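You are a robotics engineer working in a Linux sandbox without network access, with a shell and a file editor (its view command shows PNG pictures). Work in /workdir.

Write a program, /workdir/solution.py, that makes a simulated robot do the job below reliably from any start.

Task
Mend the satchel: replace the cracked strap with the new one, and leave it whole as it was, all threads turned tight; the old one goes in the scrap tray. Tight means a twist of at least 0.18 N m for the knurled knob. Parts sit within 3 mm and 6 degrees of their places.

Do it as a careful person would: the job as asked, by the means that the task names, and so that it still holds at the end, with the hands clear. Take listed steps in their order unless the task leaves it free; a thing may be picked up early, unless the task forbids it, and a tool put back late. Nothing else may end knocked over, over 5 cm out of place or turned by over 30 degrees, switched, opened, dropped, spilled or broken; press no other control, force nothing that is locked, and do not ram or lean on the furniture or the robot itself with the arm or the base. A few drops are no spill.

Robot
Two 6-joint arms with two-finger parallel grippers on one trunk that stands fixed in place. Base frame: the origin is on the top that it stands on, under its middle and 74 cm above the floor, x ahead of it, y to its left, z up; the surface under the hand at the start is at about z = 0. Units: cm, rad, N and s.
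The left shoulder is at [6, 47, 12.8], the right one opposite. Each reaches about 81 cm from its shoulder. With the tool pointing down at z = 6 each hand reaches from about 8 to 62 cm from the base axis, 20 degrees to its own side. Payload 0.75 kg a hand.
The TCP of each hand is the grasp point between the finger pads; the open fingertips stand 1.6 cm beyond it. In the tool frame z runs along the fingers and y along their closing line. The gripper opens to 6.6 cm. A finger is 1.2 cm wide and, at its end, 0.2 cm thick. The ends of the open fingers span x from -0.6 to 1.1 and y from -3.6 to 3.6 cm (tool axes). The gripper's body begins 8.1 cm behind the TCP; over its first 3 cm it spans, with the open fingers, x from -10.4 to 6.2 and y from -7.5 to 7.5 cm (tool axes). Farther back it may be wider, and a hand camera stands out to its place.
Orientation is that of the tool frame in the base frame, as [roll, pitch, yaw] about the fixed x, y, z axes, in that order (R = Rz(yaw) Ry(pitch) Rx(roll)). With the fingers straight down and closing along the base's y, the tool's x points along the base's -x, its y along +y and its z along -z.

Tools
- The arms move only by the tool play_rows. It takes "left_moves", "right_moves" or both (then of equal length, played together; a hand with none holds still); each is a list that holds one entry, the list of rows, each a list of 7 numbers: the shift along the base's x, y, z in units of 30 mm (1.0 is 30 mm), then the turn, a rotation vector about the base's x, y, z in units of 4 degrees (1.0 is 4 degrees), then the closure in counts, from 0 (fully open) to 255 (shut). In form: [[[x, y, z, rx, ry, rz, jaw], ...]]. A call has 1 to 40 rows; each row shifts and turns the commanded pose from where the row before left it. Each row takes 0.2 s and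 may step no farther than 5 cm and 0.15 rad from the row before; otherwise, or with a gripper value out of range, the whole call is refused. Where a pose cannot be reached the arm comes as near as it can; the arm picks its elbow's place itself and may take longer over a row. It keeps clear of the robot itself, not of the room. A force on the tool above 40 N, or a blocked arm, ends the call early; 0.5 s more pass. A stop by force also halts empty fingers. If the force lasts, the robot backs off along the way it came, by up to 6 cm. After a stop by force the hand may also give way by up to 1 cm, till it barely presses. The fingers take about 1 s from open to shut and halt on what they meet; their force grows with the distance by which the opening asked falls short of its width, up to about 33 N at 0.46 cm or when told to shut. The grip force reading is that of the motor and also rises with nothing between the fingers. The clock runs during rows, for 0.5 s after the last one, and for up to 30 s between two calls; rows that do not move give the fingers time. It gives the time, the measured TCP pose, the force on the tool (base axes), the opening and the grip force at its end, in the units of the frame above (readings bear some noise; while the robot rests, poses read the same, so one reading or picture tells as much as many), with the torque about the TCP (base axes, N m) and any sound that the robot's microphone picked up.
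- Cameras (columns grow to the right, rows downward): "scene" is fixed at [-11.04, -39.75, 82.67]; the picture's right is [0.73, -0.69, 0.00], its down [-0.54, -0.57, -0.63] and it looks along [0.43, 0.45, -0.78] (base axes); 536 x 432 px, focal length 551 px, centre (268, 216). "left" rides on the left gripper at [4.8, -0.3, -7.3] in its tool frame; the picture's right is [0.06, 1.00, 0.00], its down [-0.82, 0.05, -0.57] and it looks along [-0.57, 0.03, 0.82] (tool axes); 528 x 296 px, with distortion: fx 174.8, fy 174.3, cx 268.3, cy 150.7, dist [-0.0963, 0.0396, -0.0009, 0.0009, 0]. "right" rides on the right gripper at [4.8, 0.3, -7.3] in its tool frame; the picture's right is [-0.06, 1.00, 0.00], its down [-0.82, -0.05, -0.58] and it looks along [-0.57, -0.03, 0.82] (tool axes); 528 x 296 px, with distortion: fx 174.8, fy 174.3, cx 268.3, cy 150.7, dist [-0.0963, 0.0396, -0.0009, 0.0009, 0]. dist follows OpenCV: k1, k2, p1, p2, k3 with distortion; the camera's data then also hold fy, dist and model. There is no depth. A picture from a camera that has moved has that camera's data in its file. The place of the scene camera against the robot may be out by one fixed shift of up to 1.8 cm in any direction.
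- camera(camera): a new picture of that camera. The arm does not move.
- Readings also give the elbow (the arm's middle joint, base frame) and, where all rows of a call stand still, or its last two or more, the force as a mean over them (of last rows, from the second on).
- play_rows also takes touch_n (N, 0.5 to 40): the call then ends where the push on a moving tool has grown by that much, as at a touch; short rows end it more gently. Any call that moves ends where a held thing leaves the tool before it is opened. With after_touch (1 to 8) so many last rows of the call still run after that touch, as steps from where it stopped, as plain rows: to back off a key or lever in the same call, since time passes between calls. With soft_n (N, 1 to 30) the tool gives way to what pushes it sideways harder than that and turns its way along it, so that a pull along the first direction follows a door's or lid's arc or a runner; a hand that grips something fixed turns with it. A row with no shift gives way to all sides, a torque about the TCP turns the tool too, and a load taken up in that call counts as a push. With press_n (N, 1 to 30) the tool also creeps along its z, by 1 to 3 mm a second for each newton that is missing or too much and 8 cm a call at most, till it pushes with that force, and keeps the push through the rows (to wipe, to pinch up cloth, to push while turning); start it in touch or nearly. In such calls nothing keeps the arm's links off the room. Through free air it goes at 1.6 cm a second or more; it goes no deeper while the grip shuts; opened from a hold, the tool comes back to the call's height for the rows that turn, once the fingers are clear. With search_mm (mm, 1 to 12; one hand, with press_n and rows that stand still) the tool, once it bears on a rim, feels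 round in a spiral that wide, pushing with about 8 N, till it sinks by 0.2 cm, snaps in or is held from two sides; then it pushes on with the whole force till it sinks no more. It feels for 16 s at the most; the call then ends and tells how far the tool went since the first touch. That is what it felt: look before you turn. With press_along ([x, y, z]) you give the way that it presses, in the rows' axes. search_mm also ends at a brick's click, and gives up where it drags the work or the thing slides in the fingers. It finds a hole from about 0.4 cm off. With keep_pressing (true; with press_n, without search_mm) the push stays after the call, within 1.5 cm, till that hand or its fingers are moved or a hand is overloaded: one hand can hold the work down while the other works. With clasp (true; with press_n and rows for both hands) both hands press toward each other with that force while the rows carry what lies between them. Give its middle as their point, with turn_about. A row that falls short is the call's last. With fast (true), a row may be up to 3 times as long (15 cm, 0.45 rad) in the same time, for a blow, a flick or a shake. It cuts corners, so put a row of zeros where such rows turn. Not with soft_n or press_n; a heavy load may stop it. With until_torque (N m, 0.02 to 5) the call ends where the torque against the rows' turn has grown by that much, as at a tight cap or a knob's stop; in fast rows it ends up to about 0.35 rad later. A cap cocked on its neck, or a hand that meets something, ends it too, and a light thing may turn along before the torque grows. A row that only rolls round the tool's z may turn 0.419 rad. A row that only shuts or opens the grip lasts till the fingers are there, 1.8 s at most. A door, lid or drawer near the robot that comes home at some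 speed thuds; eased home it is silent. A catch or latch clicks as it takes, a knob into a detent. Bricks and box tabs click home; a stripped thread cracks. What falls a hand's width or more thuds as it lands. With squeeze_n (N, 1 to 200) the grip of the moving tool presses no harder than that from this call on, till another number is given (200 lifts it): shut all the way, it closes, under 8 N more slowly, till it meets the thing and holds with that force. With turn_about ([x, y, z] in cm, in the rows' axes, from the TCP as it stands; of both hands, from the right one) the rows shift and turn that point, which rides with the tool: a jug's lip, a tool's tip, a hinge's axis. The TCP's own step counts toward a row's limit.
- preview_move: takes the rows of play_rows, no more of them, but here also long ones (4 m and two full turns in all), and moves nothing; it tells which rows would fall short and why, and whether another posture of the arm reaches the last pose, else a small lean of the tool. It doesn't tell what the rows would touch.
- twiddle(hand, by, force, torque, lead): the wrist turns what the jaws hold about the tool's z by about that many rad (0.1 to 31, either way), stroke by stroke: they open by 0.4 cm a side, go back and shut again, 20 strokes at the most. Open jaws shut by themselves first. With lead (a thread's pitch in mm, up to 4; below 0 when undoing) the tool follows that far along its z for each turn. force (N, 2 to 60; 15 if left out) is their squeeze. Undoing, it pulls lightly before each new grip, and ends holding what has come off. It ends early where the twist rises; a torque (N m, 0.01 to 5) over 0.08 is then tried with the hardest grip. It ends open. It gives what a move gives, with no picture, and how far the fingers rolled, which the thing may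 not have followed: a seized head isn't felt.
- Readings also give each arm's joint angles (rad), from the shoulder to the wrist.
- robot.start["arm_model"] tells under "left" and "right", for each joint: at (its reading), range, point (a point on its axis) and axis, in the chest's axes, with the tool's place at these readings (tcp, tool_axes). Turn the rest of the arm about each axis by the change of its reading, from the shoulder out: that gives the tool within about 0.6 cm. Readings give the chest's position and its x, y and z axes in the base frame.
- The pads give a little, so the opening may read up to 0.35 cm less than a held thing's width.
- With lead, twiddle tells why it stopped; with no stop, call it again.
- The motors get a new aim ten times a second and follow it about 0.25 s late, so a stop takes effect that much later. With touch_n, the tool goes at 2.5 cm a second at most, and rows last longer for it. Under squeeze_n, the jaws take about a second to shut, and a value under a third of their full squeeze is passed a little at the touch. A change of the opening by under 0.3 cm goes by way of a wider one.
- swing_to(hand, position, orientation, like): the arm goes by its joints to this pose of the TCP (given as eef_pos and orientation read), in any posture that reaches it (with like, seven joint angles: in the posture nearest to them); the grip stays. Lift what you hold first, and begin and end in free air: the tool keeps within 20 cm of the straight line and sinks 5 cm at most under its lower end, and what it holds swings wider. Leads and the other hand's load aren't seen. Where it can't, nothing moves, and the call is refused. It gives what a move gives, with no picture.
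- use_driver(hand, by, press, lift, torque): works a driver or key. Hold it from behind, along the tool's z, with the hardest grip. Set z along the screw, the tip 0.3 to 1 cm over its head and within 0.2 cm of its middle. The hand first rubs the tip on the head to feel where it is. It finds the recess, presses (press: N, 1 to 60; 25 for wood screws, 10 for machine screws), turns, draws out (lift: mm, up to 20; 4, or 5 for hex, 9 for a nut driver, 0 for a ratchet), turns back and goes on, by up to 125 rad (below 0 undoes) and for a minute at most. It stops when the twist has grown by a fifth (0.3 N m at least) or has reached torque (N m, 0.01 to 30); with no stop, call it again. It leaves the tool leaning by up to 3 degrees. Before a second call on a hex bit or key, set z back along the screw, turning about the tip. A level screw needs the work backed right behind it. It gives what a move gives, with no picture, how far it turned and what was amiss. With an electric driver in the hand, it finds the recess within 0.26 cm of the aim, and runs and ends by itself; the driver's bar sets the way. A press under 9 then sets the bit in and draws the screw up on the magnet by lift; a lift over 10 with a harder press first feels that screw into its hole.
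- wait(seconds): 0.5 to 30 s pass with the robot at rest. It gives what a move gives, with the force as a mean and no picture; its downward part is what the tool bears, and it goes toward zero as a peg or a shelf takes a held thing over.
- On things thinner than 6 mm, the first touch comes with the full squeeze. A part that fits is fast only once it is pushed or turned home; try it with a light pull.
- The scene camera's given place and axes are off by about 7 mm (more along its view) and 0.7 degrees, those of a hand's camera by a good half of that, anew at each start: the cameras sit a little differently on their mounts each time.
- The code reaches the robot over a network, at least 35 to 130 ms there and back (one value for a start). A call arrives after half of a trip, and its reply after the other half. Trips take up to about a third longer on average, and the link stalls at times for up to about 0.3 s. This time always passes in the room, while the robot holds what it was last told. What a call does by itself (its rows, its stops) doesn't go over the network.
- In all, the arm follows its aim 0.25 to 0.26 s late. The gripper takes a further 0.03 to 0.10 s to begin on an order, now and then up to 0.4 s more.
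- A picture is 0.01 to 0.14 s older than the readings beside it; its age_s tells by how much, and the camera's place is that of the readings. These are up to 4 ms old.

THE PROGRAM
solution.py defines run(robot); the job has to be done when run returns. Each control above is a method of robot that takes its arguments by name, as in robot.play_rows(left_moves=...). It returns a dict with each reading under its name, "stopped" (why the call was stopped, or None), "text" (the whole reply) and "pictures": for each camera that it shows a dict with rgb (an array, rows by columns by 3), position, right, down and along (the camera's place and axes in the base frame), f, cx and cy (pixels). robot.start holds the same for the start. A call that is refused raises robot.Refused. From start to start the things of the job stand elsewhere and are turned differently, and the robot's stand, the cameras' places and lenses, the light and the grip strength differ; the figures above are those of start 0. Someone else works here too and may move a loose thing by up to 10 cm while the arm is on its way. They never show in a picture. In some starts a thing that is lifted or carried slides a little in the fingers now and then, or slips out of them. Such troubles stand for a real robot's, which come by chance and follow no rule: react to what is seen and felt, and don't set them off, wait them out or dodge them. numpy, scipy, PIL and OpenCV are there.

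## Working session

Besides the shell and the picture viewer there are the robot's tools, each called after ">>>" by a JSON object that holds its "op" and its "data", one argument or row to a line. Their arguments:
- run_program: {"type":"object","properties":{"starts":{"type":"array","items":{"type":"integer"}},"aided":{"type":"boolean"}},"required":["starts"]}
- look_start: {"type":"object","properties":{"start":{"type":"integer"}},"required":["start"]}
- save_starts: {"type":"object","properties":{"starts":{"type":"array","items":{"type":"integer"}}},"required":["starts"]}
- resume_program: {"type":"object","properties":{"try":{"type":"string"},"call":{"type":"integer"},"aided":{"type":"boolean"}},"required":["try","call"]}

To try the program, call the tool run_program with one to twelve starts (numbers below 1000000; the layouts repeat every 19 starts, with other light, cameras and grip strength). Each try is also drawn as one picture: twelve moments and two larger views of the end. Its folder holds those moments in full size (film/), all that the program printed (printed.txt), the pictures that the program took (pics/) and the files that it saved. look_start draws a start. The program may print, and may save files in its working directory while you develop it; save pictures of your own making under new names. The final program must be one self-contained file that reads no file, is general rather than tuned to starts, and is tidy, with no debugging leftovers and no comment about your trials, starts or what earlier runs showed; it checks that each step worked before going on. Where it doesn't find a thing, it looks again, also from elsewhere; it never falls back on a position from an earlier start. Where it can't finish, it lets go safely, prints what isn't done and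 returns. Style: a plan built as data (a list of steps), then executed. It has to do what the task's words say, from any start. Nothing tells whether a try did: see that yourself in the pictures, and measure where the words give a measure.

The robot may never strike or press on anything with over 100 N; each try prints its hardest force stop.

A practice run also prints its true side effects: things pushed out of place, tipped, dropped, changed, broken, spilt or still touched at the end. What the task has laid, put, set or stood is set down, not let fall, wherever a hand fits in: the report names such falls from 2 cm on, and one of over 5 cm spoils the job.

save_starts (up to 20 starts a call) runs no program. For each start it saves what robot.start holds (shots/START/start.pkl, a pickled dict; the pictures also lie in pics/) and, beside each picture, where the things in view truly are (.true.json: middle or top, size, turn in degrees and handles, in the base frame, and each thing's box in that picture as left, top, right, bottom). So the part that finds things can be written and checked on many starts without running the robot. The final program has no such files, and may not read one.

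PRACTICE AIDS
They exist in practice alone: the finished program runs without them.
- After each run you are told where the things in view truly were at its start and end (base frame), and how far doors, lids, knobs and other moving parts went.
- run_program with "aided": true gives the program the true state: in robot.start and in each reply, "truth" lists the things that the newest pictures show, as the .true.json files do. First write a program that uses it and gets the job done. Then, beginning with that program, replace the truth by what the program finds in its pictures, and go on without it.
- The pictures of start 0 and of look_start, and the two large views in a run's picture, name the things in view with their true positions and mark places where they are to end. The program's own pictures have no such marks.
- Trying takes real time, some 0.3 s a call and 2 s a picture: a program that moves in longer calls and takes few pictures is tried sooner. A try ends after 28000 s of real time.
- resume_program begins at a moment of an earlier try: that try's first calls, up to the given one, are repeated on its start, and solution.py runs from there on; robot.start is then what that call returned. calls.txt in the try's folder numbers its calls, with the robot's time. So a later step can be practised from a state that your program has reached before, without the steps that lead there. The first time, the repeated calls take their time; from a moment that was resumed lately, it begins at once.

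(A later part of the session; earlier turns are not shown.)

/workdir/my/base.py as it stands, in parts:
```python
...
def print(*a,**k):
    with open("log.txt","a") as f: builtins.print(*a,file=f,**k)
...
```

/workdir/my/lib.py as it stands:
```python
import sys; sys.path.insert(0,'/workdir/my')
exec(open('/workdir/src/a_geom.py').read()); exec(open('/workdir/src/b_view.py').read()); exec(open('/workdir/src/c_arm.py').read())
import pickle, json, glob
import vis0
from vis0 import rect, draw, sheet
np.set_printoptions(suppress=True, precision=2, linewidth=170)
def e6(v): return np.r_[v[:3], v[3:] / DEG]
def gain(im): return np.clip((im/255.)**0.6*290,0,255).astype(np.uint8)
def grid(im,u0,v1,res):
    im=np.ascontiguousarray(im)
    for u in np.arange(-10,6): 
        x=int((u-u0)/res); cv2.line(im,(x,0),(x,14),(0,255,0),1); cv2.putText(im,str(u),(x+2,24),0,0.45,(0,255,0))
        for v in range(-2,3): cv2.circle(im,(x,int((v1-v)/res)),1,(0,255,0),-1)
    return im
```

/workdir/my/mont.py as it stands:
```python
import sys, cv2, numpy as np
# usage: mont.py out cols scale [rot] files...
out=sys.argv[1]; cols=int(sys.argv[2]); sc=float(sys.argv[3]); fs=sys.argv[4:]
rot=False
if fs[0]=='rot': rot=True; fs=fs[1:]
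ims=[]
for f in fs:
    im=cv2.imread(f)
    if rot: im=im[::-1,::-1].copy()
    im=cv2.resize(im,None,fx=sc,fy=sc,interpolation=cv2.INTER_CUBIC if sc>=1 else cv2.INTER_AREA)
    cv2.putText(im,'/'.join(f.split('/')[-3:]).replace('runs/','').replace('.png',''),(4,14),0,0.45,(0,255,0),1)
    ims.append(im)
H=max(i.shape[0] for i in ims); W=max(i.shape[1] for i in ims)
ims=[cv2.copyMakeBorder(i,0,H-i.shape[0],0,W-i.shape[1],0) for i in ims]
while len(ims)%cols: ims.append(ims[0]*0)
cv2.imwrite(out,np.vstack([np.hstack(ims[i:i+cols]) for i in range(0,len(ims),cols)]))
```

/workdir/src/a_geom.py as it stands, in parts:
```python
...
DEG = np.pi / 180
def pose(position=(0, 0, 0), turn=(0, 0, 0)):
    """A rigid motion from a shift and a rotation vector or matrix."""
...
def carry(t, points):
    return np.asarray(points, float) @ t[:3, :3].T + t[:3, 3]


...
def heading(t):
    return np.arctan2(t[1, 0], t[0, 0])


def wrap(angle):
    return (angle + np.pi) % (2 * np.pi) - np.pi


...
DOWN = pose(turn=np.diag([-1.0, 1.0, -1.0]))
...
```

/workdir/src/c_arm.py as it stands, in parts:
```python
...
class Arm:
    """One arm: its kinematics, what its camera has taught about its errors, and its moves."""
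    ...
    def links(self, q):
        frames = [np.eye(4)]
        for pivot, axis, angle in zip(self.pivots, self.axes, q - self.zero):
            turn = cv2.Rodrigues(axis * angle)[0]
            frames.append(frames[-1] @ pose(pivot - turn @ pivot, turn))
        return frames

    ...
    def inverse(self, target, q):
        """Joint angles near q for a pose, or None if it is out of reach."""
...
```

```bash
cd /workdir; cat runs/019_start14/log.txt | cut -c1-200
```

```text
time_s: 691.3
left_eef_pos: [32.58, 26.22, 22.69]
left_orientation: [3.131, 0.031, -3.084]
left_contact_force: [0.5, 0.4, -0.1]
left_wrist_torque: [-0.02, -0.02, -0.01]
left_grip_width: 5.0
left_grip_force: 0.1
left_joint angles: [0.681, -0.084, 0.0, 1.674, -0.03, 1.538, 0.74]
left_elbow: [8.72, 44.91, 43.21]
right_eef_pos: [20.17, -3.35, 8.31]
right_orientation: [-3.103, -0.01, -0.515]
right_contact_force: [0.6, 0.3, 0.1]
right_wrist_torque: [0.13, -0.05, -0.02]
right_grip_width: 2.5
right_grip_force: 32.6
right_joint angles: [1.265, 0.389, 0.0, 1.522, -0.019, 1.196, -1.356]
right_elbow: [11.12, -30.91, 38.29]
right joints allow a turn about the tool's z of: [4.363, -1.571]
chest position: [0.0, 0.01, 12.8]
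chest axes: [[1.0, 0.0, 0.0], [0.0, 1.0, 0.0], [0.0, 0.0, 1.0]]
0 -1.314 [0.15, -0.03, 0.09] [0.6, 0.3, 0.5] 2.5 None [(-73.0, [23.4, -3.3, 3.6]), (-178.0, [20.5, -4.1, 7.2])]
1 -1.274 [0.17, -0.07, 0.09] [0.9, 0.1, -1.2] 2.5 None [(-73.0, [23.4, -3.3, 3.6]), (180.0, [20.5, -4.1, 7.2])]
2 -1.236 [-0.03, 0.14, 0.05] [0.2, 0.5, 0.9] 2.5 None [(-73.0, [23.4, -3.3, 3.6]), (178.0, [20.5, -4.1, 7.2])]
3 -1.189 [-0.12, 0.18, 0.07] [1.0, 2.2, 0.5] 2.5 None [(-73.0, [23.4, -3.3, 3.6]), (175.0, [20.5, -4.1, 7.2])]
4 -1.148 [0.08, 0.06, 0.05] [0.3, -0.3, -0.6] 2.5 None [(-73.0, [23.3, -3.4, 3.6]), (173.0, [20.5, -4.2, 7.2])]
5 -1.108 [-0.02, 0.18, 0.08] [0.3, -0.2, -0.2] 2.5 None [(-73.0, [23.3, -3.4, 3.6]), (171.0, [20.5, -4.2, 7.2])]
6 -1.065 [-0.03, 0.17, 0.07] [-0.2, -1.0, 0.2] 2.5 None [(-73.0, [23.3, -3.4, 3.6]), (168.0, [20.5, -4.2, 7.2])]
7 -1.028 [-0.01, 0.17, 0.08] [0.3, -0.7, -0.9] 2.5 None [(-73.0, [23.3, -3.4, 3.6]), (166.0, [20.5, -4.2, 7.2])]
8 -0.976 [0.09, 0.03, 0.03] [0.8, -1.5, -0.3] 2.5 None [(-73.0, [23.3, -3.4, 3.6]), (163.0, [20.5, -4.2, 7.2])]
9 -0.942 [0.08, 0.1, 0.06] [0.1, -2.2, -0.3] 2.5 None [(-73.0, [23.3, -3.4, 3.6]), (161.0, [20.5, -4.2, 7.2])]
10 -0.902 [0.08, 0.03, 0.08] [0.1, 0.4, 0.4] 2.5 None [(-73.0, [23.3, -3.4, 3.6]), (159.0, [20.5, -4.3, 7.2])]
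11 -0.853 [0.17, -0.06, 0.08] [-0.6, -2.6, -0.4] 2.5 None [(-73.0, [23.3, -3.4, 3.6]), (157.0, [20.5, -4.3, 7.2])]
12 -0.819 [-0.01, 0.2, 0.07] [-1.4, -2.9, 0.1] 2.5 None [(-73.0, [23.3, -3.4, 3.6]), (155.0, [20.5, -4.3, 7.2])]
13 -0.775 [-0.01, 0.22, 0.08] [-1.1, -2.0, 1.2] 2.5 None [(-73.0, [23.3, -3.4, 3.6]), (152.0, [20.5, -4.3, 7.2])]
14 -0.73 [0.14, -0.05, 0.02] [0.2, -3.9, -0.3] 2.48 None [(-73.0, [23.3, -3.4, 3.6]), (150.0, [20.5, -4.3, 7.2])]
15 -0.693 [0.15, -0.16, 0.07] [-0.9, -2.9, 0.4] 2.48 None [(-73.0, [23.3, -3.4, 3.6]), (148.0, [20.5, -4.3, 7.2])]
16 -0.651 [0.04, 0.17, 0.11] [-0.3, -2.3, -0.3] 2.48 None [(-73.0, [23.3, -3.4, 3.6]), (145.0, [20.5, -4.3, 7.2])]
17 -0.607 [0.03, 0.23, 0.09] [-0.2, -1.7, 0.7] 2.48 None [(-73.0, [23.3, -3.4, 3.6]), (143.0, [20.5, -4.3, 7.2])]
18 -0.578 [0.06, 0.03, 0.12] [-0.8, -3.2, 0.8] 2.48 None [(-73.0, [23.3, -3.4, 3.6]), (141.0, [20.5, -4.3, 7.2])]
19 -0.534 [0.09, 0.24, 0.12] [0.1, -1.9, 0.1] 2.48 None [(-73.0, [23.3, -3.4, 3.6]), (139.0, [20.5, -4.3, 7.2])]
20 -0.492 [0.13, -0.1, 0.12] [0.2, -2.7, -0.5] 2.48 None [(-73.0, [23.3, -3.4, 3.6]), (137.0, [20.5, -4.3, 7.2])]
21 -0.449 [0.08, 0.01, 0.17] [-0.6, -2.1, -0.1] 2.48 None [(-73.0, [23.3, -3.4, 3.6]), (134.0, [20.5, -4.3, 7.2])]
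    true leather satchel [23.3, -3.4, 3.6] -73.0 0 [0.0, 7.2]
    true new strap [18.0, -5.1, 6.6] -73.0 0 [6.0, 7.2]
    true knurled knob [20.5, -4.3, 7.2] 134.0 0 [6.4, 8.0]
22 -0.412 [0.03, 0.21, 0.2] [-1.3, -1.8, 0.5] 2.48 None [(-73.0, [23.3, -3.4, 3.6]), (132.0, [20.5, -4.3, 7.2])]
    true leather satchel [23.3, -3.4, 3.6] -73.0 0 [0.0, 7.2]
    true new strap [18.0, -5.1, 6.6] -73.0 0 [6.0, 7.2]
    true knurled knob [20.5, -4.3, 7.2] 132.0 0 [6.4, 8.0]
23 -0.375 [0.11, -0.02, 0.24] [0.4, -2.7, 0.3] 2.48 None [(-73.0, [23.3, -3.4, 3.6]), (130.0, [20.5, -4.3, 7.2])]
    true leather satchel [23.3, -3.4, 3.6] -73.0 0 [0.0, 7.2]
    true new strap [18.0, -5.1, 6.6] -73.0 0 [6.0, 7.2]
    true knurled knob [20.5, -4.3, 7.2] 130.0 0 [6.4, 8.0]
24 -0.337 [-0.02, 0.16, 0.26] [-0.4, -2.1, -0.1] 2.48 None [(-73.0, [23.3, -3.4, 3.6]), (128.0, [20.5, -4.3, 7.2])]
    true leather satchel [23.3, -3.4, 3.6] -73.0 0 [0.0, 7.2]
    true new strap [18.0, -5.1, 6.6] -73.0 0 [6.0, 7.2]
    true knurled knob [20.5, -4.3, 7.2] 128.0 0 [6.4, 8.0]
25 -0.295 [0.07, 0.17, 0.29] [0.4, -3.2, -0.1] 2.48 None [(-73.0, [23.3, -3.4, 3.6]), (126.0, [20.5, -4.3, 7.2])]
    true leather satchel [23.3, -3.4, 3.6] -73.0 0 [0.0, 7.2]
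    true new strap [18.0, -5.1, 6.6] -73.0 0 [6.0, 7.2]
    true knurled knob [20.5, -4.3, 7.2] 126.0 0 [6.4, 8.0]
26 -0.253 [0.02, 0.08, 0.33] [-0.5, -2.5, -0.2] 2.5 None [(-73.0, [23.3, -3.4, 3.6]), (124.0, [20.5, -4.3, 7.2])]
    true leather satchel [23.3, -3.4, 3.6] -73.0 0 [0.0, 7.2]
    true new strap [18.0, -5.1, 6.6] -73.0 0 [5.9, 7.2]
    true knurled knob [20.5, -4.3, 7.2] 124.0 0 [6.4, 8.0]
27 -0.215 [0.05, 0.05, 0.34] [-0.7, -3.3, -0.4] 2.5 None [(-73.0, [23.3, -3.4, 3.6]), (122.0, [20.5, -4.3, 7.2])]
    true leather satchel [23.3, -3.4, 3.6] -73.0 0 [0.0, 7.2]
    true new strap [18.0, -5.1, 6.6] -73.0 0 [5.9, 7.2]
    true knurled knob [20.5, -4.3, 7.2] 122.0 0 [6.4, 8.0]
28 -0.178 [0.03, -0.07, 0.44] [0.4, -3.5, 0.1] 2.5 None [(-73.0, [23.3, -3.4, 3.6]), (121.0, [20.4, -4.3, 7.2])]
    true leather satchel [23.3, -3.4, 3.6] -73.0 0 [0.0, 7.2]
    true new strap [18.0, -5.1, 6.6] -73.0 0 [5.9, 7.2]
    true knurled knob [20.4, -4.3, 7.2] 121.0 0 [6.4, 8.0]
29 -0.138 [0.06, 0.07, 0.4] [-0.1, -3.3, 0.2] 2.5 None [(-73.0, [23.3, -3.4, 3.6]), (120.0, [20.4, -4.3, 7.2])]
    true leather satchel [23.3, -3.4, 3.6] -73.0 0 [0.0, 7.2]
    true new strap [18.0, -5.1, 6.6] -73.0 0 [5.9, 7.2]
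    true knurled knob [20.4, -4.3, 7.2] 120.0 0 [6.4, 8.0]
30 -0.094 [-0.09, 0.1, 0.39] [-0.1, -2.6, 0.3] 2.5 None [(-73.0, [23.3, -3.4, 3.6]), (120.0, [20.4, -4.3, 7.2])]
    true leather satchel [23.3, -3.4, 3.6] -73.0 0 [0.0, 7.2]
    true new strap [18.0, -5.1, 6.5] -73.0 0 [5.9, 7.2]
    true knurled knob [20.4, -4.3, 7.2] 120.0 0 [6.4, 8.0]
31 -0.059 [-0.01, 0.1, 0.38] [-0.7, -3.3, 0.6] 2.5 None [(-73.0, [23.3, -3.4, 3.6]), (120.0, [20.4, -4.3, 7.2])]
    true leather satchel [23.3, -3.4, 3.6] -73.0 0 [0.0, 7.2]
    true new strap [18.0, -5.1, 6.6] -73.0 0 [5.9, 7.2]
    true knurled knob [20.4, -4.3, 7.2] 120.0 0 [6.4, 8.0]
32 -0.012 [-0.03, 0.07, 0.23] [-0.2, -3.9, -0.5] 2.5 None [(-74.0, [23.3, -3.4, 3.6]), (119.0, [20.4, -4.2, 7.2])]
    true leather satchel [23.3, -3.4, 3.6] -74.0 0 [0.0, 7.2]
    true new strap [18.0, -5.0, 6.6] -74.0 0 [5.9, 7.2]
    true knurled knob [20.4, -4.2, 7.2] 119.0 0 [6.4, 8.0]
33 0.028 [0.0, 0.07, 0.18] [-0.5, -5.0, -0.1] 2.5 None [(-74.0, [23.3, -3.4, 3.6]), (119.0, [20.5, -4.2, 7.2])]
    true leather satchel [23.3, -3.4, 3.6] -74.0 0 [0.0, 7.2]
    true new strap [18.0, -5.0, 6.5] -74.0 0 [5.9, 7.2]
    true knurled knob [20.5, -4.2, 7.2] 119.0 0 [6.4, 8.0]
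34 0.073 [0.12, 0.07, 0.15] [-0.7, -3.6, -0.6] 2.48 None [(-74.0, [23.3, -3.4, 3.6]), (119.0, [20.5, -4.2, 7.2])]
35 0.106 [0.03, 0.1, 0.25] [-1.9, -5.5, -0.3] 2.48 None [(-74.0, [23.3, -3.4, 3.6]), (119.0, [20.5, -4.2, 7.2])]
    true leather satchel [23.3, -3.4, 3.6] -74.0 0 [0.0, 7.2]
    true new strap [18.0, -5.0, 6.5] -74.0 0 [5.9, 7.2]
    true knurled knob [20.5, -4.2, 7.2] 119.0 0 [6.4, 8.0]
36 0.14 [-0.03, 0.06, 0.32] [-0.9, -5.5, 0.6] 2.48 None [(-74.0, [23.3, -3.3, 3.6]), (119.0, [20.5, -4.2, 7.2])]
    true leather satchel [23.3, -3.3, 3.6] -74.0 0 [0.0, 7.2]
    true new strap [18.0, -5.0, 6.6] -74.0 0 [5.9, 7.2]
    true knurled knob [20.5, -4.2, 7.2] 119.0 0 [6.4, 8.0]
37 0.182 [-0.09, 0.18, 0.36] [-2.2, -6.0, 1.4] 2.48 None [(-74.0, [23.3, -3.3, 3.6]), (119.0, [20.5, -4.2, 7.2])]
    true leather satchel [23.3, -3.3, 3.6] -74.0 0 [0.0, 7.2]
    true new strap [18.0, -4.9, 6.6] -74.0 0 [5.9, 7.2]
    true knurled knob [20.5, -4.2, 7.2] 119.0 0 [6.4, 8.0]
38 0.232 [-0.02, 0.08, 0.06] [-1.9, -7.0, 0.2] 2.45 None [(-74.0, [23.4, -3.3, 3.6]), (119.0, [20.5, -4.1, 7.2])]
39 0.271 [0.0, 0.11, 0.15] [-1.8, -4.9, -0.5] 2.4 None [(-74.0, [23.4, -3.2, 3.6]), (118.0, [20.5, -4.0, 7.2])]
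40 0.309 [0.07, 0.14, 0.11] [-2.0, -5.5, 1.0] 2.38 None [(-74.0, [23.4, -3.2, 3.6]), (118.0, [20.5, -4.0, 7.2])]
41 0.344 [-0.08, 0.07, 0.13] [-1.0, -3.2, 0.6] 2.35 None [(-74.0, [23.4, -3.1, 3.6]), (118.0, [20.5, -4.0, 7.2])]
42 0.386 [0.03, 0.04, 0.15] [-2.6, -5.3, -0.2] 2.33 None [(-74.0, [23.4, -3.1, 3.6]), (118.0, [20.5, -4.0, 7.2])]
43 0.422 [0.0, 0.03, 0.25] [-3.0, -4.8, 0.7] 2.23 None [(-74.0, [23.5, -3.1, 3.6]), (118.0, [20.6, -3.9, 7.2])]
    true leather satchel [23.5, -3.1, 3.6] -74.0 0 [0.0, 7.2]
    true new strap [18.1, -4.6, 6.5] -74.0 0 [5.9, 7.2]
    true knurled knob [20.6, -3.9, 7.2] 118.0 0 [6.4, 8.0]
44 0.461 [-0.03, -0.09, 0.18] [-1.7, -6.2, 0.9] 2.15 None [(-74.0, [23.5, -3.1, 3.6]), (118.0, [20.6, -3.9, 7.2])]
    true leather satchel [23.5, -3.1, 3.6] -74.0 0 [0.0, 7.2]
    true new strap [18.1, -4.6, 6.5] -74.0 0 [5.9, 7.2]
    true knurled knob [20.6, -3.9, 7.2] 118.0 0 [6.4, 8.0]
45 0.504 [-0.07, 0.02, 0.14] [-2.7, -3.8, 0.3] 2.1 None [(-74.0, [23.5, -3.1, 3.6]), (118.0, [20.6, -3.9, 7.2])]
46 0.541 [-0.03, -0.01, 0.2] [-3.0, -3.8, 0.0] 2.05 None [(-74.0, [23.5, -3.0, 3.6]), (117.0, [20.6, -3.8, 7.2])]
    true leather satchel [23.5, -3.0, 3.6] -74.0 0 [0.0, 7.2]
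    true new strap [18.2, -4.6, 6.5] -75.0 0 [5.9, 7.2]
    true knurled knob [20.6, -3.8, 7.2] 117.0 0 [6.4, 8.0]
47 0.579 [-0.28, 0.03, 0.17] [-2.1, -3.9, 1.0] 2.02 None [(-75.0, [23.6, -3.0, 3.6]), (117.0, [20.7, -3.8, 7.2])]
    true leather satchel [23.6, -3.0, 3.6] -75.0 0 [0.0, 7.2]
    true new strap [18.2, -4.6, 6.6] -75.0 0 [5.9, 7.2]
    true knurled knob [20.7, -3.8, 7.2] 117.0 0 [6.4, 8.0]
48 0.616 [-0.02, -0.01, 0.27] [-2.5, -3.6, 0.7] 1.98 None [(-75.0, [23.6, -3.0, 3.6]), (117.0, [20.7, -3.8, 7.2])]
    true leather satchel [23.6, -3.0, 3.6] -75.0 0 [0.0, 7.2]
    true new strap [18.2, -4.5, 6.5] -75.0 0 [5.9, 7.2]
    true knurled knob [20.7, -3.8, 7.2] 117.0 0 [6.4, 8.0]
49 0.665 [-0.11, -0.07, 0.1] [-3.3, -4.6, 1.0] 1.9 None [(-75.0, [23.6, -3.0, 3.6]), (117.0, [20.7, -3.8, 7.2])]
50 0.7 [-0.02, -0.05, 0.07] [-3.6, -4.7, 0.5] 1.82 None [(-75.0, [23.6, -3.0, 3.6]), (117.0, [20.7, -3.8, 7.2])]
51 0.742 [-0.23, -0.04, 0.12] [-2.6, -2.3, 0.6] 1.77 None [(-75.0, [23.6, -3.0, 3.6]), (117.0, [20.7, -3.8, 7.2])]
52 0.771 [-0.1, -0.08, 0.1] [-3.1, -3.9, 0.4] 1.73 None [(-75.0, [23.6, -3.0, 3.6]), (117.0, [20.7, -3.8, 7.2])]
53 0.813 [0.13, -0.09, 0.21] [-2.0, -5.0, -1.1] 1.65 None [(-75.0, [23.7, -3.0, 3.6]), (117.0, [20.8, -3.7, 7.2])]
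    true leather satchel [23.7, -3.0, 3.6] -75.0 0 [0.0, 7.2]
    true new strap [18.3, -4.5, 6.5] -75.0 0 [5.9, 7.2]
    true knurled knob [20.8, -3.7, 7.2] 117.0 0 [6.4, 8.0]
54 0.859 [-0.08, -0.09, 0.01] [-2.3, -3.6, -1.4] 1.52 None [(-75.0, [23.7, -3.0, 3.6]), (117.0, [20.8, -3.7, 7.2])]
55 0.866 [-0.02, -0.03, -0.03] [1.0, 0.7, -0.9] 0.0 stopped in row 1 (right hand): the held thing left the tool; the commanded pose is now the measured one [(-75.0, [23.9, -2.8, 3.6]), (117.0, [21.0, 
56 0.89 [0.02, -0.01, 0.08] [-1.6, -0.4, -0.3] 0.0 None [(-75.0, [23.9, -2.8, 3.6]), (117.0, [21.0, -3.6, 7.2])]
57 0.932 [-0.01, 0.04, 0.04] [0.3, 0.5, 0.3] 0.0 None [(-75.0, [23.9, -2.8, 3.6]), (117.0, [21.0, -3.6, 7.2])]
58 0.967 [0.0, -0.03, 0.05] [-0.7, -1.1, -0.2] 0.0 None [(-75.0, [23.9, -2.8, 3.6]), (117.0, [21.0, -3.6, 7.2])]
59 1.007 [0.05, 0.01, 0.04] [-1.0, -3.3, 0.0] 0.0 None [(-75.0, [23.9, -2.8, 3.6]), (117.0, [21.0, -3.6, 7.2])]
60 1.044 [0.0, 0.01, 0.04] [-0.5, -3.1, 0.1] 0.0 None [(-75.0, [23.9, -2.8, 3.6]), (117.0, [21.0, -3.6, 7.2])]
61 1.079 [0.08, -0.06, 0.07] [-0.9, -3.0, -1.0] 0.0 None [(-75.0, [23.9, -2.8, 3.6]), (117.0, [21.0, -3.6, 7.2])]
62 1.119 [-0.01, -0.02, 0.01] [-0.4, -1.2, -0.6] 0.0 None [(-75.0, [23.9, -2.8, 3.6]), (117.0, [21.0, -3.6, 7.2])]
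63 1.152 [0.01, -0.02, 0.05] [-0.6, -2.3, -1.0] 0.0 None [(-75.0, [23.9, -2.8, 3.6]), (117.0, [21.0, -3.6, 7.2])]
64 1.196 [0.0, 0.05, 0.04] [-0.4, -0.4, 0.9] 0.0 None [(-75.0, [23.9, -2.8, 3.6]), (117.0, [21.0, -3.6, 7.2])]
65 1.236 [0.06, -0.01, 0.04] [-0.8, -2.9, -0.2] 0.0 None [(-75.0, [23.9, -2.8, 3.6]), (117.0, [21.0, -3.6, 7.2])]
66 1.274 [0.05, -0.01, 0.03] [-0.7, -1.2, 0.5] 0.0 None [(-75.0, [23.9, -2.8, 3.6]), (117.0, [21.0, -3.6, 7.2])]
67 1.311 [0.04, 0.03, 0.05] [-0.1, -2.7, -0.7] 0.0 None [(-75.0, [23.9, -2.8, 3.6]), (117.0, [21.0, -3.6, 7.2])]
68 1.346 [0.02, -0.05, 0.05] [-0.2, -2.4, -0.4] 0.0 None [(-75.0, [23.9, -2.8, 3.6]), (117.0, [21.0, -3.6, 7.2])]
69 1.382 [-0.06, 0.01, 0.03] [-0.7, -2.2, -0.3] 0.0 None [(-75.0, [23.9, -2.8, 3.6]), (117.0, [21.0, -3.6, 7.2])]
70 1.428 [0.05, 0.02, 0.03] [-1.2, -2.8, 0.1] 0.0 None [(-75.0, [23.9, -2.8, 3.6]), (117.0, [21.0, -3.6, 7.2])]
71 1.461 [-0.04, -0.02, 0.02] [-0.4, -1.3, 0.1] 0.0 None [(-75.0, [23.9, -2.8, 3.6]), (117.0, [21.0, -3.6, 7.2])]
72 1.499 [-0.09, 0.02, 0.03] [-0.9, -0.6, 0.2] 0.0 None [(-75.0, [23.9, -2.8, 3.6]), (117.0, [21.0, -3.6, 7.2])]
73 1.538 [-0.04, -0.02, 0.05] [-1.2, -2.3, 0.0] 0.0 None [(-75.0, [23.9, -2.8, 3.6]), (117.0, [21.0, -3.6, 7.2])]
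74 1.573 [-0.06, -0.05, 0.04] [0.3, -0.5, 0.3] 0.0 None [(-75.0, [23.9, -2.8, 3.6]), (117.0, [21.0, -3.6, 7.2])]
75 1.62 [0.03, 0.0, 0.05] [0.1, -2.0, 0.8] 0.0 None [(-75.0, [23.9, -2.8, 3.6]), (117.0, [21.0, -3.6, 7.2])]
76 1.651 [-0.06, 0.0, 0.04] [0.7, -0.5, -0.1] 0.0 None [(-75.0, [23.9, -2.8, 3.6]), (117.0, [21.0, -3.6, 7.2])]
77 1.691 [0.03, 0.01, 0.04] [0.0, -1.0, 0.0] 0.0 None [(-75.0, [23.9, -2.8, 3.6]), (117.0, [21.0, -3.6, 7.2])]
78 1.73 [0.1, 0.0, 0.02] [0.2, 0.0, 0.4] 0.0 None [(-75.0, [23.9, -2.8, 3.6]), (117.0, [21.0, -3.6, 7.2])]
79 1.77 [-0.07, -0.01, 0.05] [0.1, 0.2, 0.9] 0.0 None [(-75.0, [23.9, -2.8, 3.6]), (117.0, [21.0, -3.6, 7.2])]
80 1.805 [-0.04, 0.03, 0.03] [1.1, 1.7, 0.8] 0.0 None [(-75.0, [23.9, -2.8, 3.6]), (117.0, [21.0, -3.6, 7.2])]
81 1.845 [-0.04, -0.03, 0.04] [0.5, 2.4, 2.8] 0.0 None [(-75.0, [23.9, -2.8, 3.6]), (117.0, [21.0, -3.6, 7.2])]
82 1.885 [-0.03, -0.03, 0.02] [0.4, 1.9, 0.7] 0.0 None [(-75.0, [23.9, -2.8, 3.6]), (117.0, [21.0, -3.6, 7.2])]
83 1.915 [-0.03, 0.0, 0.09] [1.2, 1.7, 1.0] 0.0 None [(-75.0, [23.9, -2.8, 3.6]), (117.0, [21.0, -3.6, 7.2])]
84 1.962 [0.08, -0.02, 0.05] [0.6, 0.7, 0.4] 0.0 None [(-75.0, [23.9, -2.8, 3.6]), (117.0, [21.0, -3.6, 7.2])]
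85 1.995 [-0.03, -0.06, 0.04] [-0.4, 1.8, -1.1] 0.0 None [(-75.0, [23.9, -2.8, 3.6]), (117.0, [21.0, -3.6, 7.2])]
86 2.035 [-0.02, -0.04, 0.08] [0.4, 2.6, 0.6] 0.0 None [(-75.0, [23.9, -2.8, 3.6]), (117.0, [21.0, -3.6, 7.2])]
87 2.072 [-0.11, 0.01, 0.08] [0.3, 3.1, 2.6] 0.0 None [(-75.0, [23.9, -2.8, 3.6]), (117.0, [21.0, -3.6, 7.2])]
88 2.115 [-0.03, -0.01, 0.01] [1.1, 2.4, -0.3] 0.0 None [(-75.0, [23.9, -2.8, 3.6]), (117.0, [21.0, -3.6, 7.2])]
89 2.145 [-0.02, -0.02, 0.05] [-0.2, 1.5, 0.7] 0.0 None [(-75.0, [23.9, -2.8, 3.6]), (117.0, [21.0, -3.6, 7.2])]
time_s: 765.5
left_eef_pos: [32.58, 26.22, 22.69]
left_orientation: [3.131, 0.031, -3.084]
left_contact_force: [0.3, -0.9, -0.3]
left_wrist_torque: [0.0, -0.01, 0.0]
left_grip_width: 5.0
left_grip_force: 0.1
left_joint angles: [0.681, -0.084, 0.0, 1.674, -0.03, 1.538, 0.74]
left_elbow: [8.7, 44.92, 43.19]
right_eef_pos: [19.08, -3.21, 8.32]
right_orientation: [-3.049, -0.003, 2.238]
right_contact_force: [-0.2, 1.5, 0.7]
right_wrist_torque: [-0.02, -0.02, 0.05]
right_grip_width: 0.0
right_grip_force: 25.2
right_joint angles: [1.257, 0.454, 0.0, 1.419, 0.056, 1.342, 2.145]
right_elbow: [11.7, -29.43, 37.19]
right joints allow a turn about the tool's z of: [0.873, -5.061]
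chest position: [0.0, 0.01, 12.8]
chest axes: [[1.0, 0.0, 0.0], [0.0, 1.0, 0.0], [0.0, 0.0, 1.0]]
```

```bash
cd /workdir; cat > my/g1.py <<'EOF'
exec(open('/workdir/my/lib.py').read())
class R: pass
def load(s):
    r=R(); r.start=pickle.load(open(f'/workdir/shots/{s}/start.pkl','rb'))
    T={}
    for c in ('scene','left','right'):
        for t in json.load(open(f'/workdir/shots/{s}/pics/000_{c}.true.json'))['things']:
            if 'centre' in t: T[t['name']]=t
    return r,T
if __name__=='__main__':
  for s in range(19):
    r,T=load(s); a=Arm(r,'right')
    if s==0: print(a.limits, a.pivots, a.axes, a.zero)
    n=T['new strap']; k=T['leather satchel']; tr=T.get('scrap tray'); rest=T.get('strap rest')
    P=pose((*n['centre'][:2],n['foot_top_z'][0]),(n['yaw']+90)*DEG*Z)@pose((2.6,0,0))
    out=[]
    for u,z in ((-2,9),(-3.55,1.8)):
        t=P@pose((u,0,z))@DOWN
        q=a.inverse(pose(t[:3,3])@DOWN,a.q)
        q6=wrap(q[5]-a.clockwise*heading(P))
        el=carry(a.links(q)[2],a.pivots[2])
        out.append((np.round(q6,2),np.round(el[1],1),np.round(q[:5],2)))
    print(s,'strap',n['centre'],n['yaw']+90,'tilt',n['tilt'],'rest',rest and (rest['centre'][:2],rest['yaw']+90),'sat',k['centre'][:2],k['yaw']+90,'sh',a.pivots[1].round(1),'\n     ',out, r.start['right_eef_pos'],r.start['left_eef_pos'])
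EOF
python3 my/g1.py
```

```text
[[-3.05  3.05]
 [-1.82  1.22]
 [ 0.03  3.11]
 [-3.05  3.05]
 [-1.83  2.2 ]
 [-3.05  3.05]] [[  6.   -46.99   8.03]
 [  6.   -46.99  12.83]
 [ 13.87 -32.81  38.77]
 [ 23.15 -16.08  44.58]
 [ 27.79  -7.71  47.49]
 [ 27.69  -7.89  37.01]] [[ 0.    0.    1.  ]
 [-0.87  0.49  0.  ]
 [-0.87  0.49  0.  ]
 [ 0.46  0.84  0.29]
 [-0.87  0.49 -0.  ]
 [-0.01 -0.02 -1.  ]] [ 1.06  0.36  0.91 -0.    1.89  1.06]
0 strap [19.0, -7.1, 0.6] -81.0 tilt 0 rest ([31.0, -28.0], 0.0) sat [35.8, -0.3] 1.0 sh [  6.  -47.   12.8] 
      [(np.float64(2.66), np.float64(-34.1), array([1.25, 0.27, 1.69, 0.  , 1.19])), (np.float64(2.68), np.float64(-30.3), array([1.27, 0.41, 1.73, 0.  , 1.  ]))] [27.61, -8.07, 27.48] [30.33, 18.22, 27.04]
1 strap [26.7, -38.7, 0.6] -25.0 tilt 0 rest ([24.8, -31.0], -18.0) sat [23.0, -5.1] -14.0 sh [  6.  -47.   12.8] 
      [(np.float64(0.8), np.float64(-48.3), array([ 0.36, -0.32,  2.38,  0.  ,  1.08])), (np.float64(0.85), np.float64(-46.7), array([ 0.41, -0.17,  2.54,  0.  ,  0.77]))] [34.62, -32.32, 30.68] [34.4, 7.92, 23.23]
2 strap [29.6, -24.7, 1.1] 234.0 tilt 8 rest ([19.9, -22.7], -9.0) sat [27.3, 1.1] 18.0 sh [  6.  -47.   12.8] 
      [(np.float64(2.95), np.float64(-43.3), array([ 0.75, -0.02,  2.08,  0.  ,  1.08])), (np.float64(2.96), np.float64(-39.5), array([0.76, 0.17, 2.12, 0.  , 0.85]))] [32.72, -13.05, 26.51] [32.75, 13.37, 27.66]
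3 strap [47.4, -31.2, 1.3] 60.0 tilt 7 rest ([40.3, -26.4], -1.0) sat [30.1, 0.9] -15.0 sh [  6.  -47.   12.8] 
      [(np.float64(-0.67), np.float64(-41.0), array([0.37, 0.37, 1.53, 0.  , 1.24])), (np.float64(-0.7), np.float64(-40.8), array([0.35, 0.44, 1.69, 0.  , 1.02]))] [33.25, -11.43, 23.31] [31.77, 15.47, 23.31]
4 strap [36.1, -35.0, 1.4] 186.0 tilt 0 rest ([31.9, -31.2], -4.0) sat [26.9, -4.7] 15.0 sh [  6.  -47.   12.8] 
      [(np.float64(-2.86), np.float64(-45.2), array([ 0.38, -0.04,  2.06,  0.  ,  1.11])), (np.float64(-2.88), np.float64(-43.3), array([0.37, 0.14, 2.12, 0.  , 0.88]))] [28.37, -21.11, 28.84] [34.67, 6.19, 23.18]
5 strap [22.3, -29.0, 1.4] 108.0 tilt 0 rest ([29.1, -27.1], 17.0) sat [29.7, -1.2] 4.0 sh [  6.  -47.   12.8] 
      [(np.float64(-1.03), np.float64(-48.7), array([ 0.86, -0.27,  2.31,  0.  ,  1.1 ])), (np.float64(-1.09), np.float64(-45.5), array([ 0.8 , -0.13,  2.46,  0.  ,  0.81]))] [31.75, -15.34, 23.33] [32.13, 14.68, 26.15]
6 strap [28.6, -26.5, 1.7] 75.0 tilt 10 rest ([34.8, -21.9], -4.0) sat [29.8, 0.8] -14.0 sh [  6.  -47.   12.8] 
      [(np.float64(-0.56), np.float64(-43.9), array([ 0.75, -0.05,  2.11,  0.  ,  1.08])), (np.float64(-0.59), np.float64(-41.8), array([0.72, 0.07, 2.26, 0.  , 0.82]))] [33.51, -10.73, 23.25] [30.55, 17.75, 23.36]
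7 strap [43.6, -29.5, 1.7] 44.0 tilt 12 rest ([36.7, -31.4], 12.0) sat [28.9, -6.9] -5.0 sh [  6.  -47.   12.8] 
      [(np.float64(-0.33), np.float64(-41.0), array([0.44, 0.29, 1.66, 0.  , 1.19])), (np.float64(-0.34), np.float64(-40.4), array([0.43, 0.35, 1.83, 0.  , 0.96]))] [29.09, -20.14, 30.32] [34.88, 5.05, 23.17]
8 strap [39.6, -34.0, 1.4] 181.0 tilt 0 rest ([37.8, -37.6], -9.0) sat [33.6, -7.6] 0.0 sh [  6.  -47.   12.8] 
      [(np.float64(-2.78), np.float64(-44.0), array([0.38, 0.08, 1.93, 0.  , 1.14])), (np.float64(-2.8), np.float64(-42.5), array([0.36, 0.24, 1.97, 0.  , 0.93]))] [39.5, -47.0, 22.57] [34.9, 5.04, 23.15]
9 strap [14.4, -23.9, 1.1] 186.0 tilt 17 rest ([17.7, -28.7], 7.0) sat [26.2, -3.7] -17.0 sh [  6.  -47.   12.8] 
      [(np.float64(-2.0), np.float64(-48.9), array([ 1.24, -0.26,  2.33,  0.  ,  1.07])), (np.float64(-2.06), np.float64(-43.3), array([ 1.19, -0.07,  2.43,  0.  ,  0.78]))] [32.24, -14.25, 23.32] [34.29, 8.23, 23.21]
10 strap [22.6, -38.0, 0.6] 155.0 tilt 0 rest ([17.1, -30.2], 18.0) sat [23.6, -4.6] 18.0 sh [  6.  -47.   12.8] 
      [(np.float64(-2.18), np.float64(-51.2), array([ 0.52, -0.47,  2.5 ,  0.  ,  1.11])), (np.float64(-2.25), np.float64(-47.6), array([ 0.46, -0.24,  2.61,  0.  ,  0.77]))] [34.46, -23.6, 23.47] [28.69, 2.18, 23.21]
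11 strap [28.7, -34.8, 1.0] -61.0 tilt 4 rest ([25.4, -26.2], 7.0) sat [22.7, -1.9] -3.0 sh [  6.  -47.   12.8] 
      [(np.float64(1.53), np.float64(-47.2), array([ 0.47, -0.21,  2.28,  0.  ,  1.07])), (np.float64(1.59), np.float64(-44.6), array([ 0.53, -0.04,  2.4 ,  0.  ,  0.78]))] [31.81, -15.09, 23.3] [32.89, 12.88, 23.27]
12 strap [19.9, -33.9, 1.1] 218.0 tilt 4 rest ([23.8, -26.2], -24.0) sat [22.7, -0.7] -25.0 sh [  6.  -47.   12.8] 
      [(np.float64(-3.05), np.float64(-52.8), array([ 0.76, -0.47,  2.5 ,  0.  ,  1.11])), (np.float64(-3.05), np.float64(-47.5), array([ 0.75, -0.22,  2.6 ,  0.  ,  0.77]))] [30.64, -17.47, 23.43] [33.24, 11.81, 23.25]
13 strap [32.4, -28.2, 1.0] 248.0 tilt 14 rest ([23.4, -24.3], -10.0) sat [26.5, 1.6] 19.0 sh [  6.  -47.   12.8] 
      [(np.float64(2.56), np.float64(-44.0), array([ 0.61, -0.02,  2.07,  0.  ,  1.09])), (np.float64(2.59), np.float64(-40.7), array([0.63, 0.16, 2.13, 0.  , 0.85]))] [31.42, -16.05, 23.37] [31.19, 16.81, 28.11]
14 strap [36.5, -32.4, 0.6] 14.0 tilt 0 rest ([38.2, -25.5], 5.0) sat [24.2, -0.8] 15.0 sh [  6.  -47.   12.8] 
      [(np.float64(0.2), np.float64(-43.7), array([0.44, 0.06, 1.98, 0.  , 1.11])), (np.float64(0.21), np.float64(-42.5), array([0.45, 0.15, 2.14, 0.  , 0.85]))] [32.45, -13.73, 26.91] [32.09, 14.74, 23.33]
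15 strap [30.6, -30.9, 0.6] 171.0 tilt 0 rest ([36.0, -23.0], 0.0) sat [28.1, 0.5] 27.0 sh [  6.  -47.   12.8] 
      [(np.float64(-2.39), np.float64(-45.5), array([ 0.59, -0.11,  2.18,  0.  ,  1.07])), (np.float64(-2.43), np.float64(-42.6), array([0.56, 0.08, 2.25, 0.  , 0.82]))] [32.79, -12.8, 23.27] [33.3, 11.67, 23.25]
16 strap [26.9, -24.9, 1.4] 203.0 tilt 0 rest ([21.9, -21.0], 0.0) sat [25.0, -1.4] -1.0 sh [  6.  -47.   12.8] 
      [(np.float64(-2.72), np.float64(-44.8), array([ 0.82, -0.1 ,  2.13,  0.  ,  1.11])), (np.float64(-2.74), np.float64(-40.8), array([0.8 , 0.09, 2.19, 0.  , 0.86]))] [31.56, -15.75, 26.18] [33.61, 10.81, 23.27]
17 strap [39.2, -36.5, 1.1] 8.0 tilt 16 rest ([44.6, -30.2], 10.0) sat [32.9, -8.2] 4.0 sh [  6.  -47.   12.8] 
      [(np.float64(0.16), np.float64(-44.5), array([0.3 , 0.09, 1.94, 0.  , 1.12])), (np.float64(0.17), np.float64(-43.6), array([0.31, 0.18, 2.1 , 0.  , 0.86]))] [39.53, -47.06, 24.88] [34.6, 7.21, 25.65]
18 strap [32.5, -32.2, 1.2] 227.0 tilt 13 rest ([31.7, -26.6], 34.0) sat [35.8, -0.4] -13.0 sh [  6.  -47.   12.8] 
      [(np.float64(2.82), np.float64(-45.4), array([ 0.5 , -0.08,  2.15,  0.  ,  1.07])), (np.float64(2.84), np.float64(-42.5), array([0.52, 0.11, 2.2 , 0.  , 0.83]))] [31.14, -16.55, 23.4] [32.22, 14.68, 28.28]
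```

```bash
cd /workdir; python3 my/mont.py my/a.png 4 0.75 $(for s in 0 1 2 3 4 5 6 7 8 9 10 11; do echo shots/$s/pics/000_scene.png; done); python3 my/mont.py my/b.png 4 0.75 $(for s in 12 13 14 15 16 17 18 19; do echo shots/$s/pics/000_scene.png; done)
```

```text
(no output)
```

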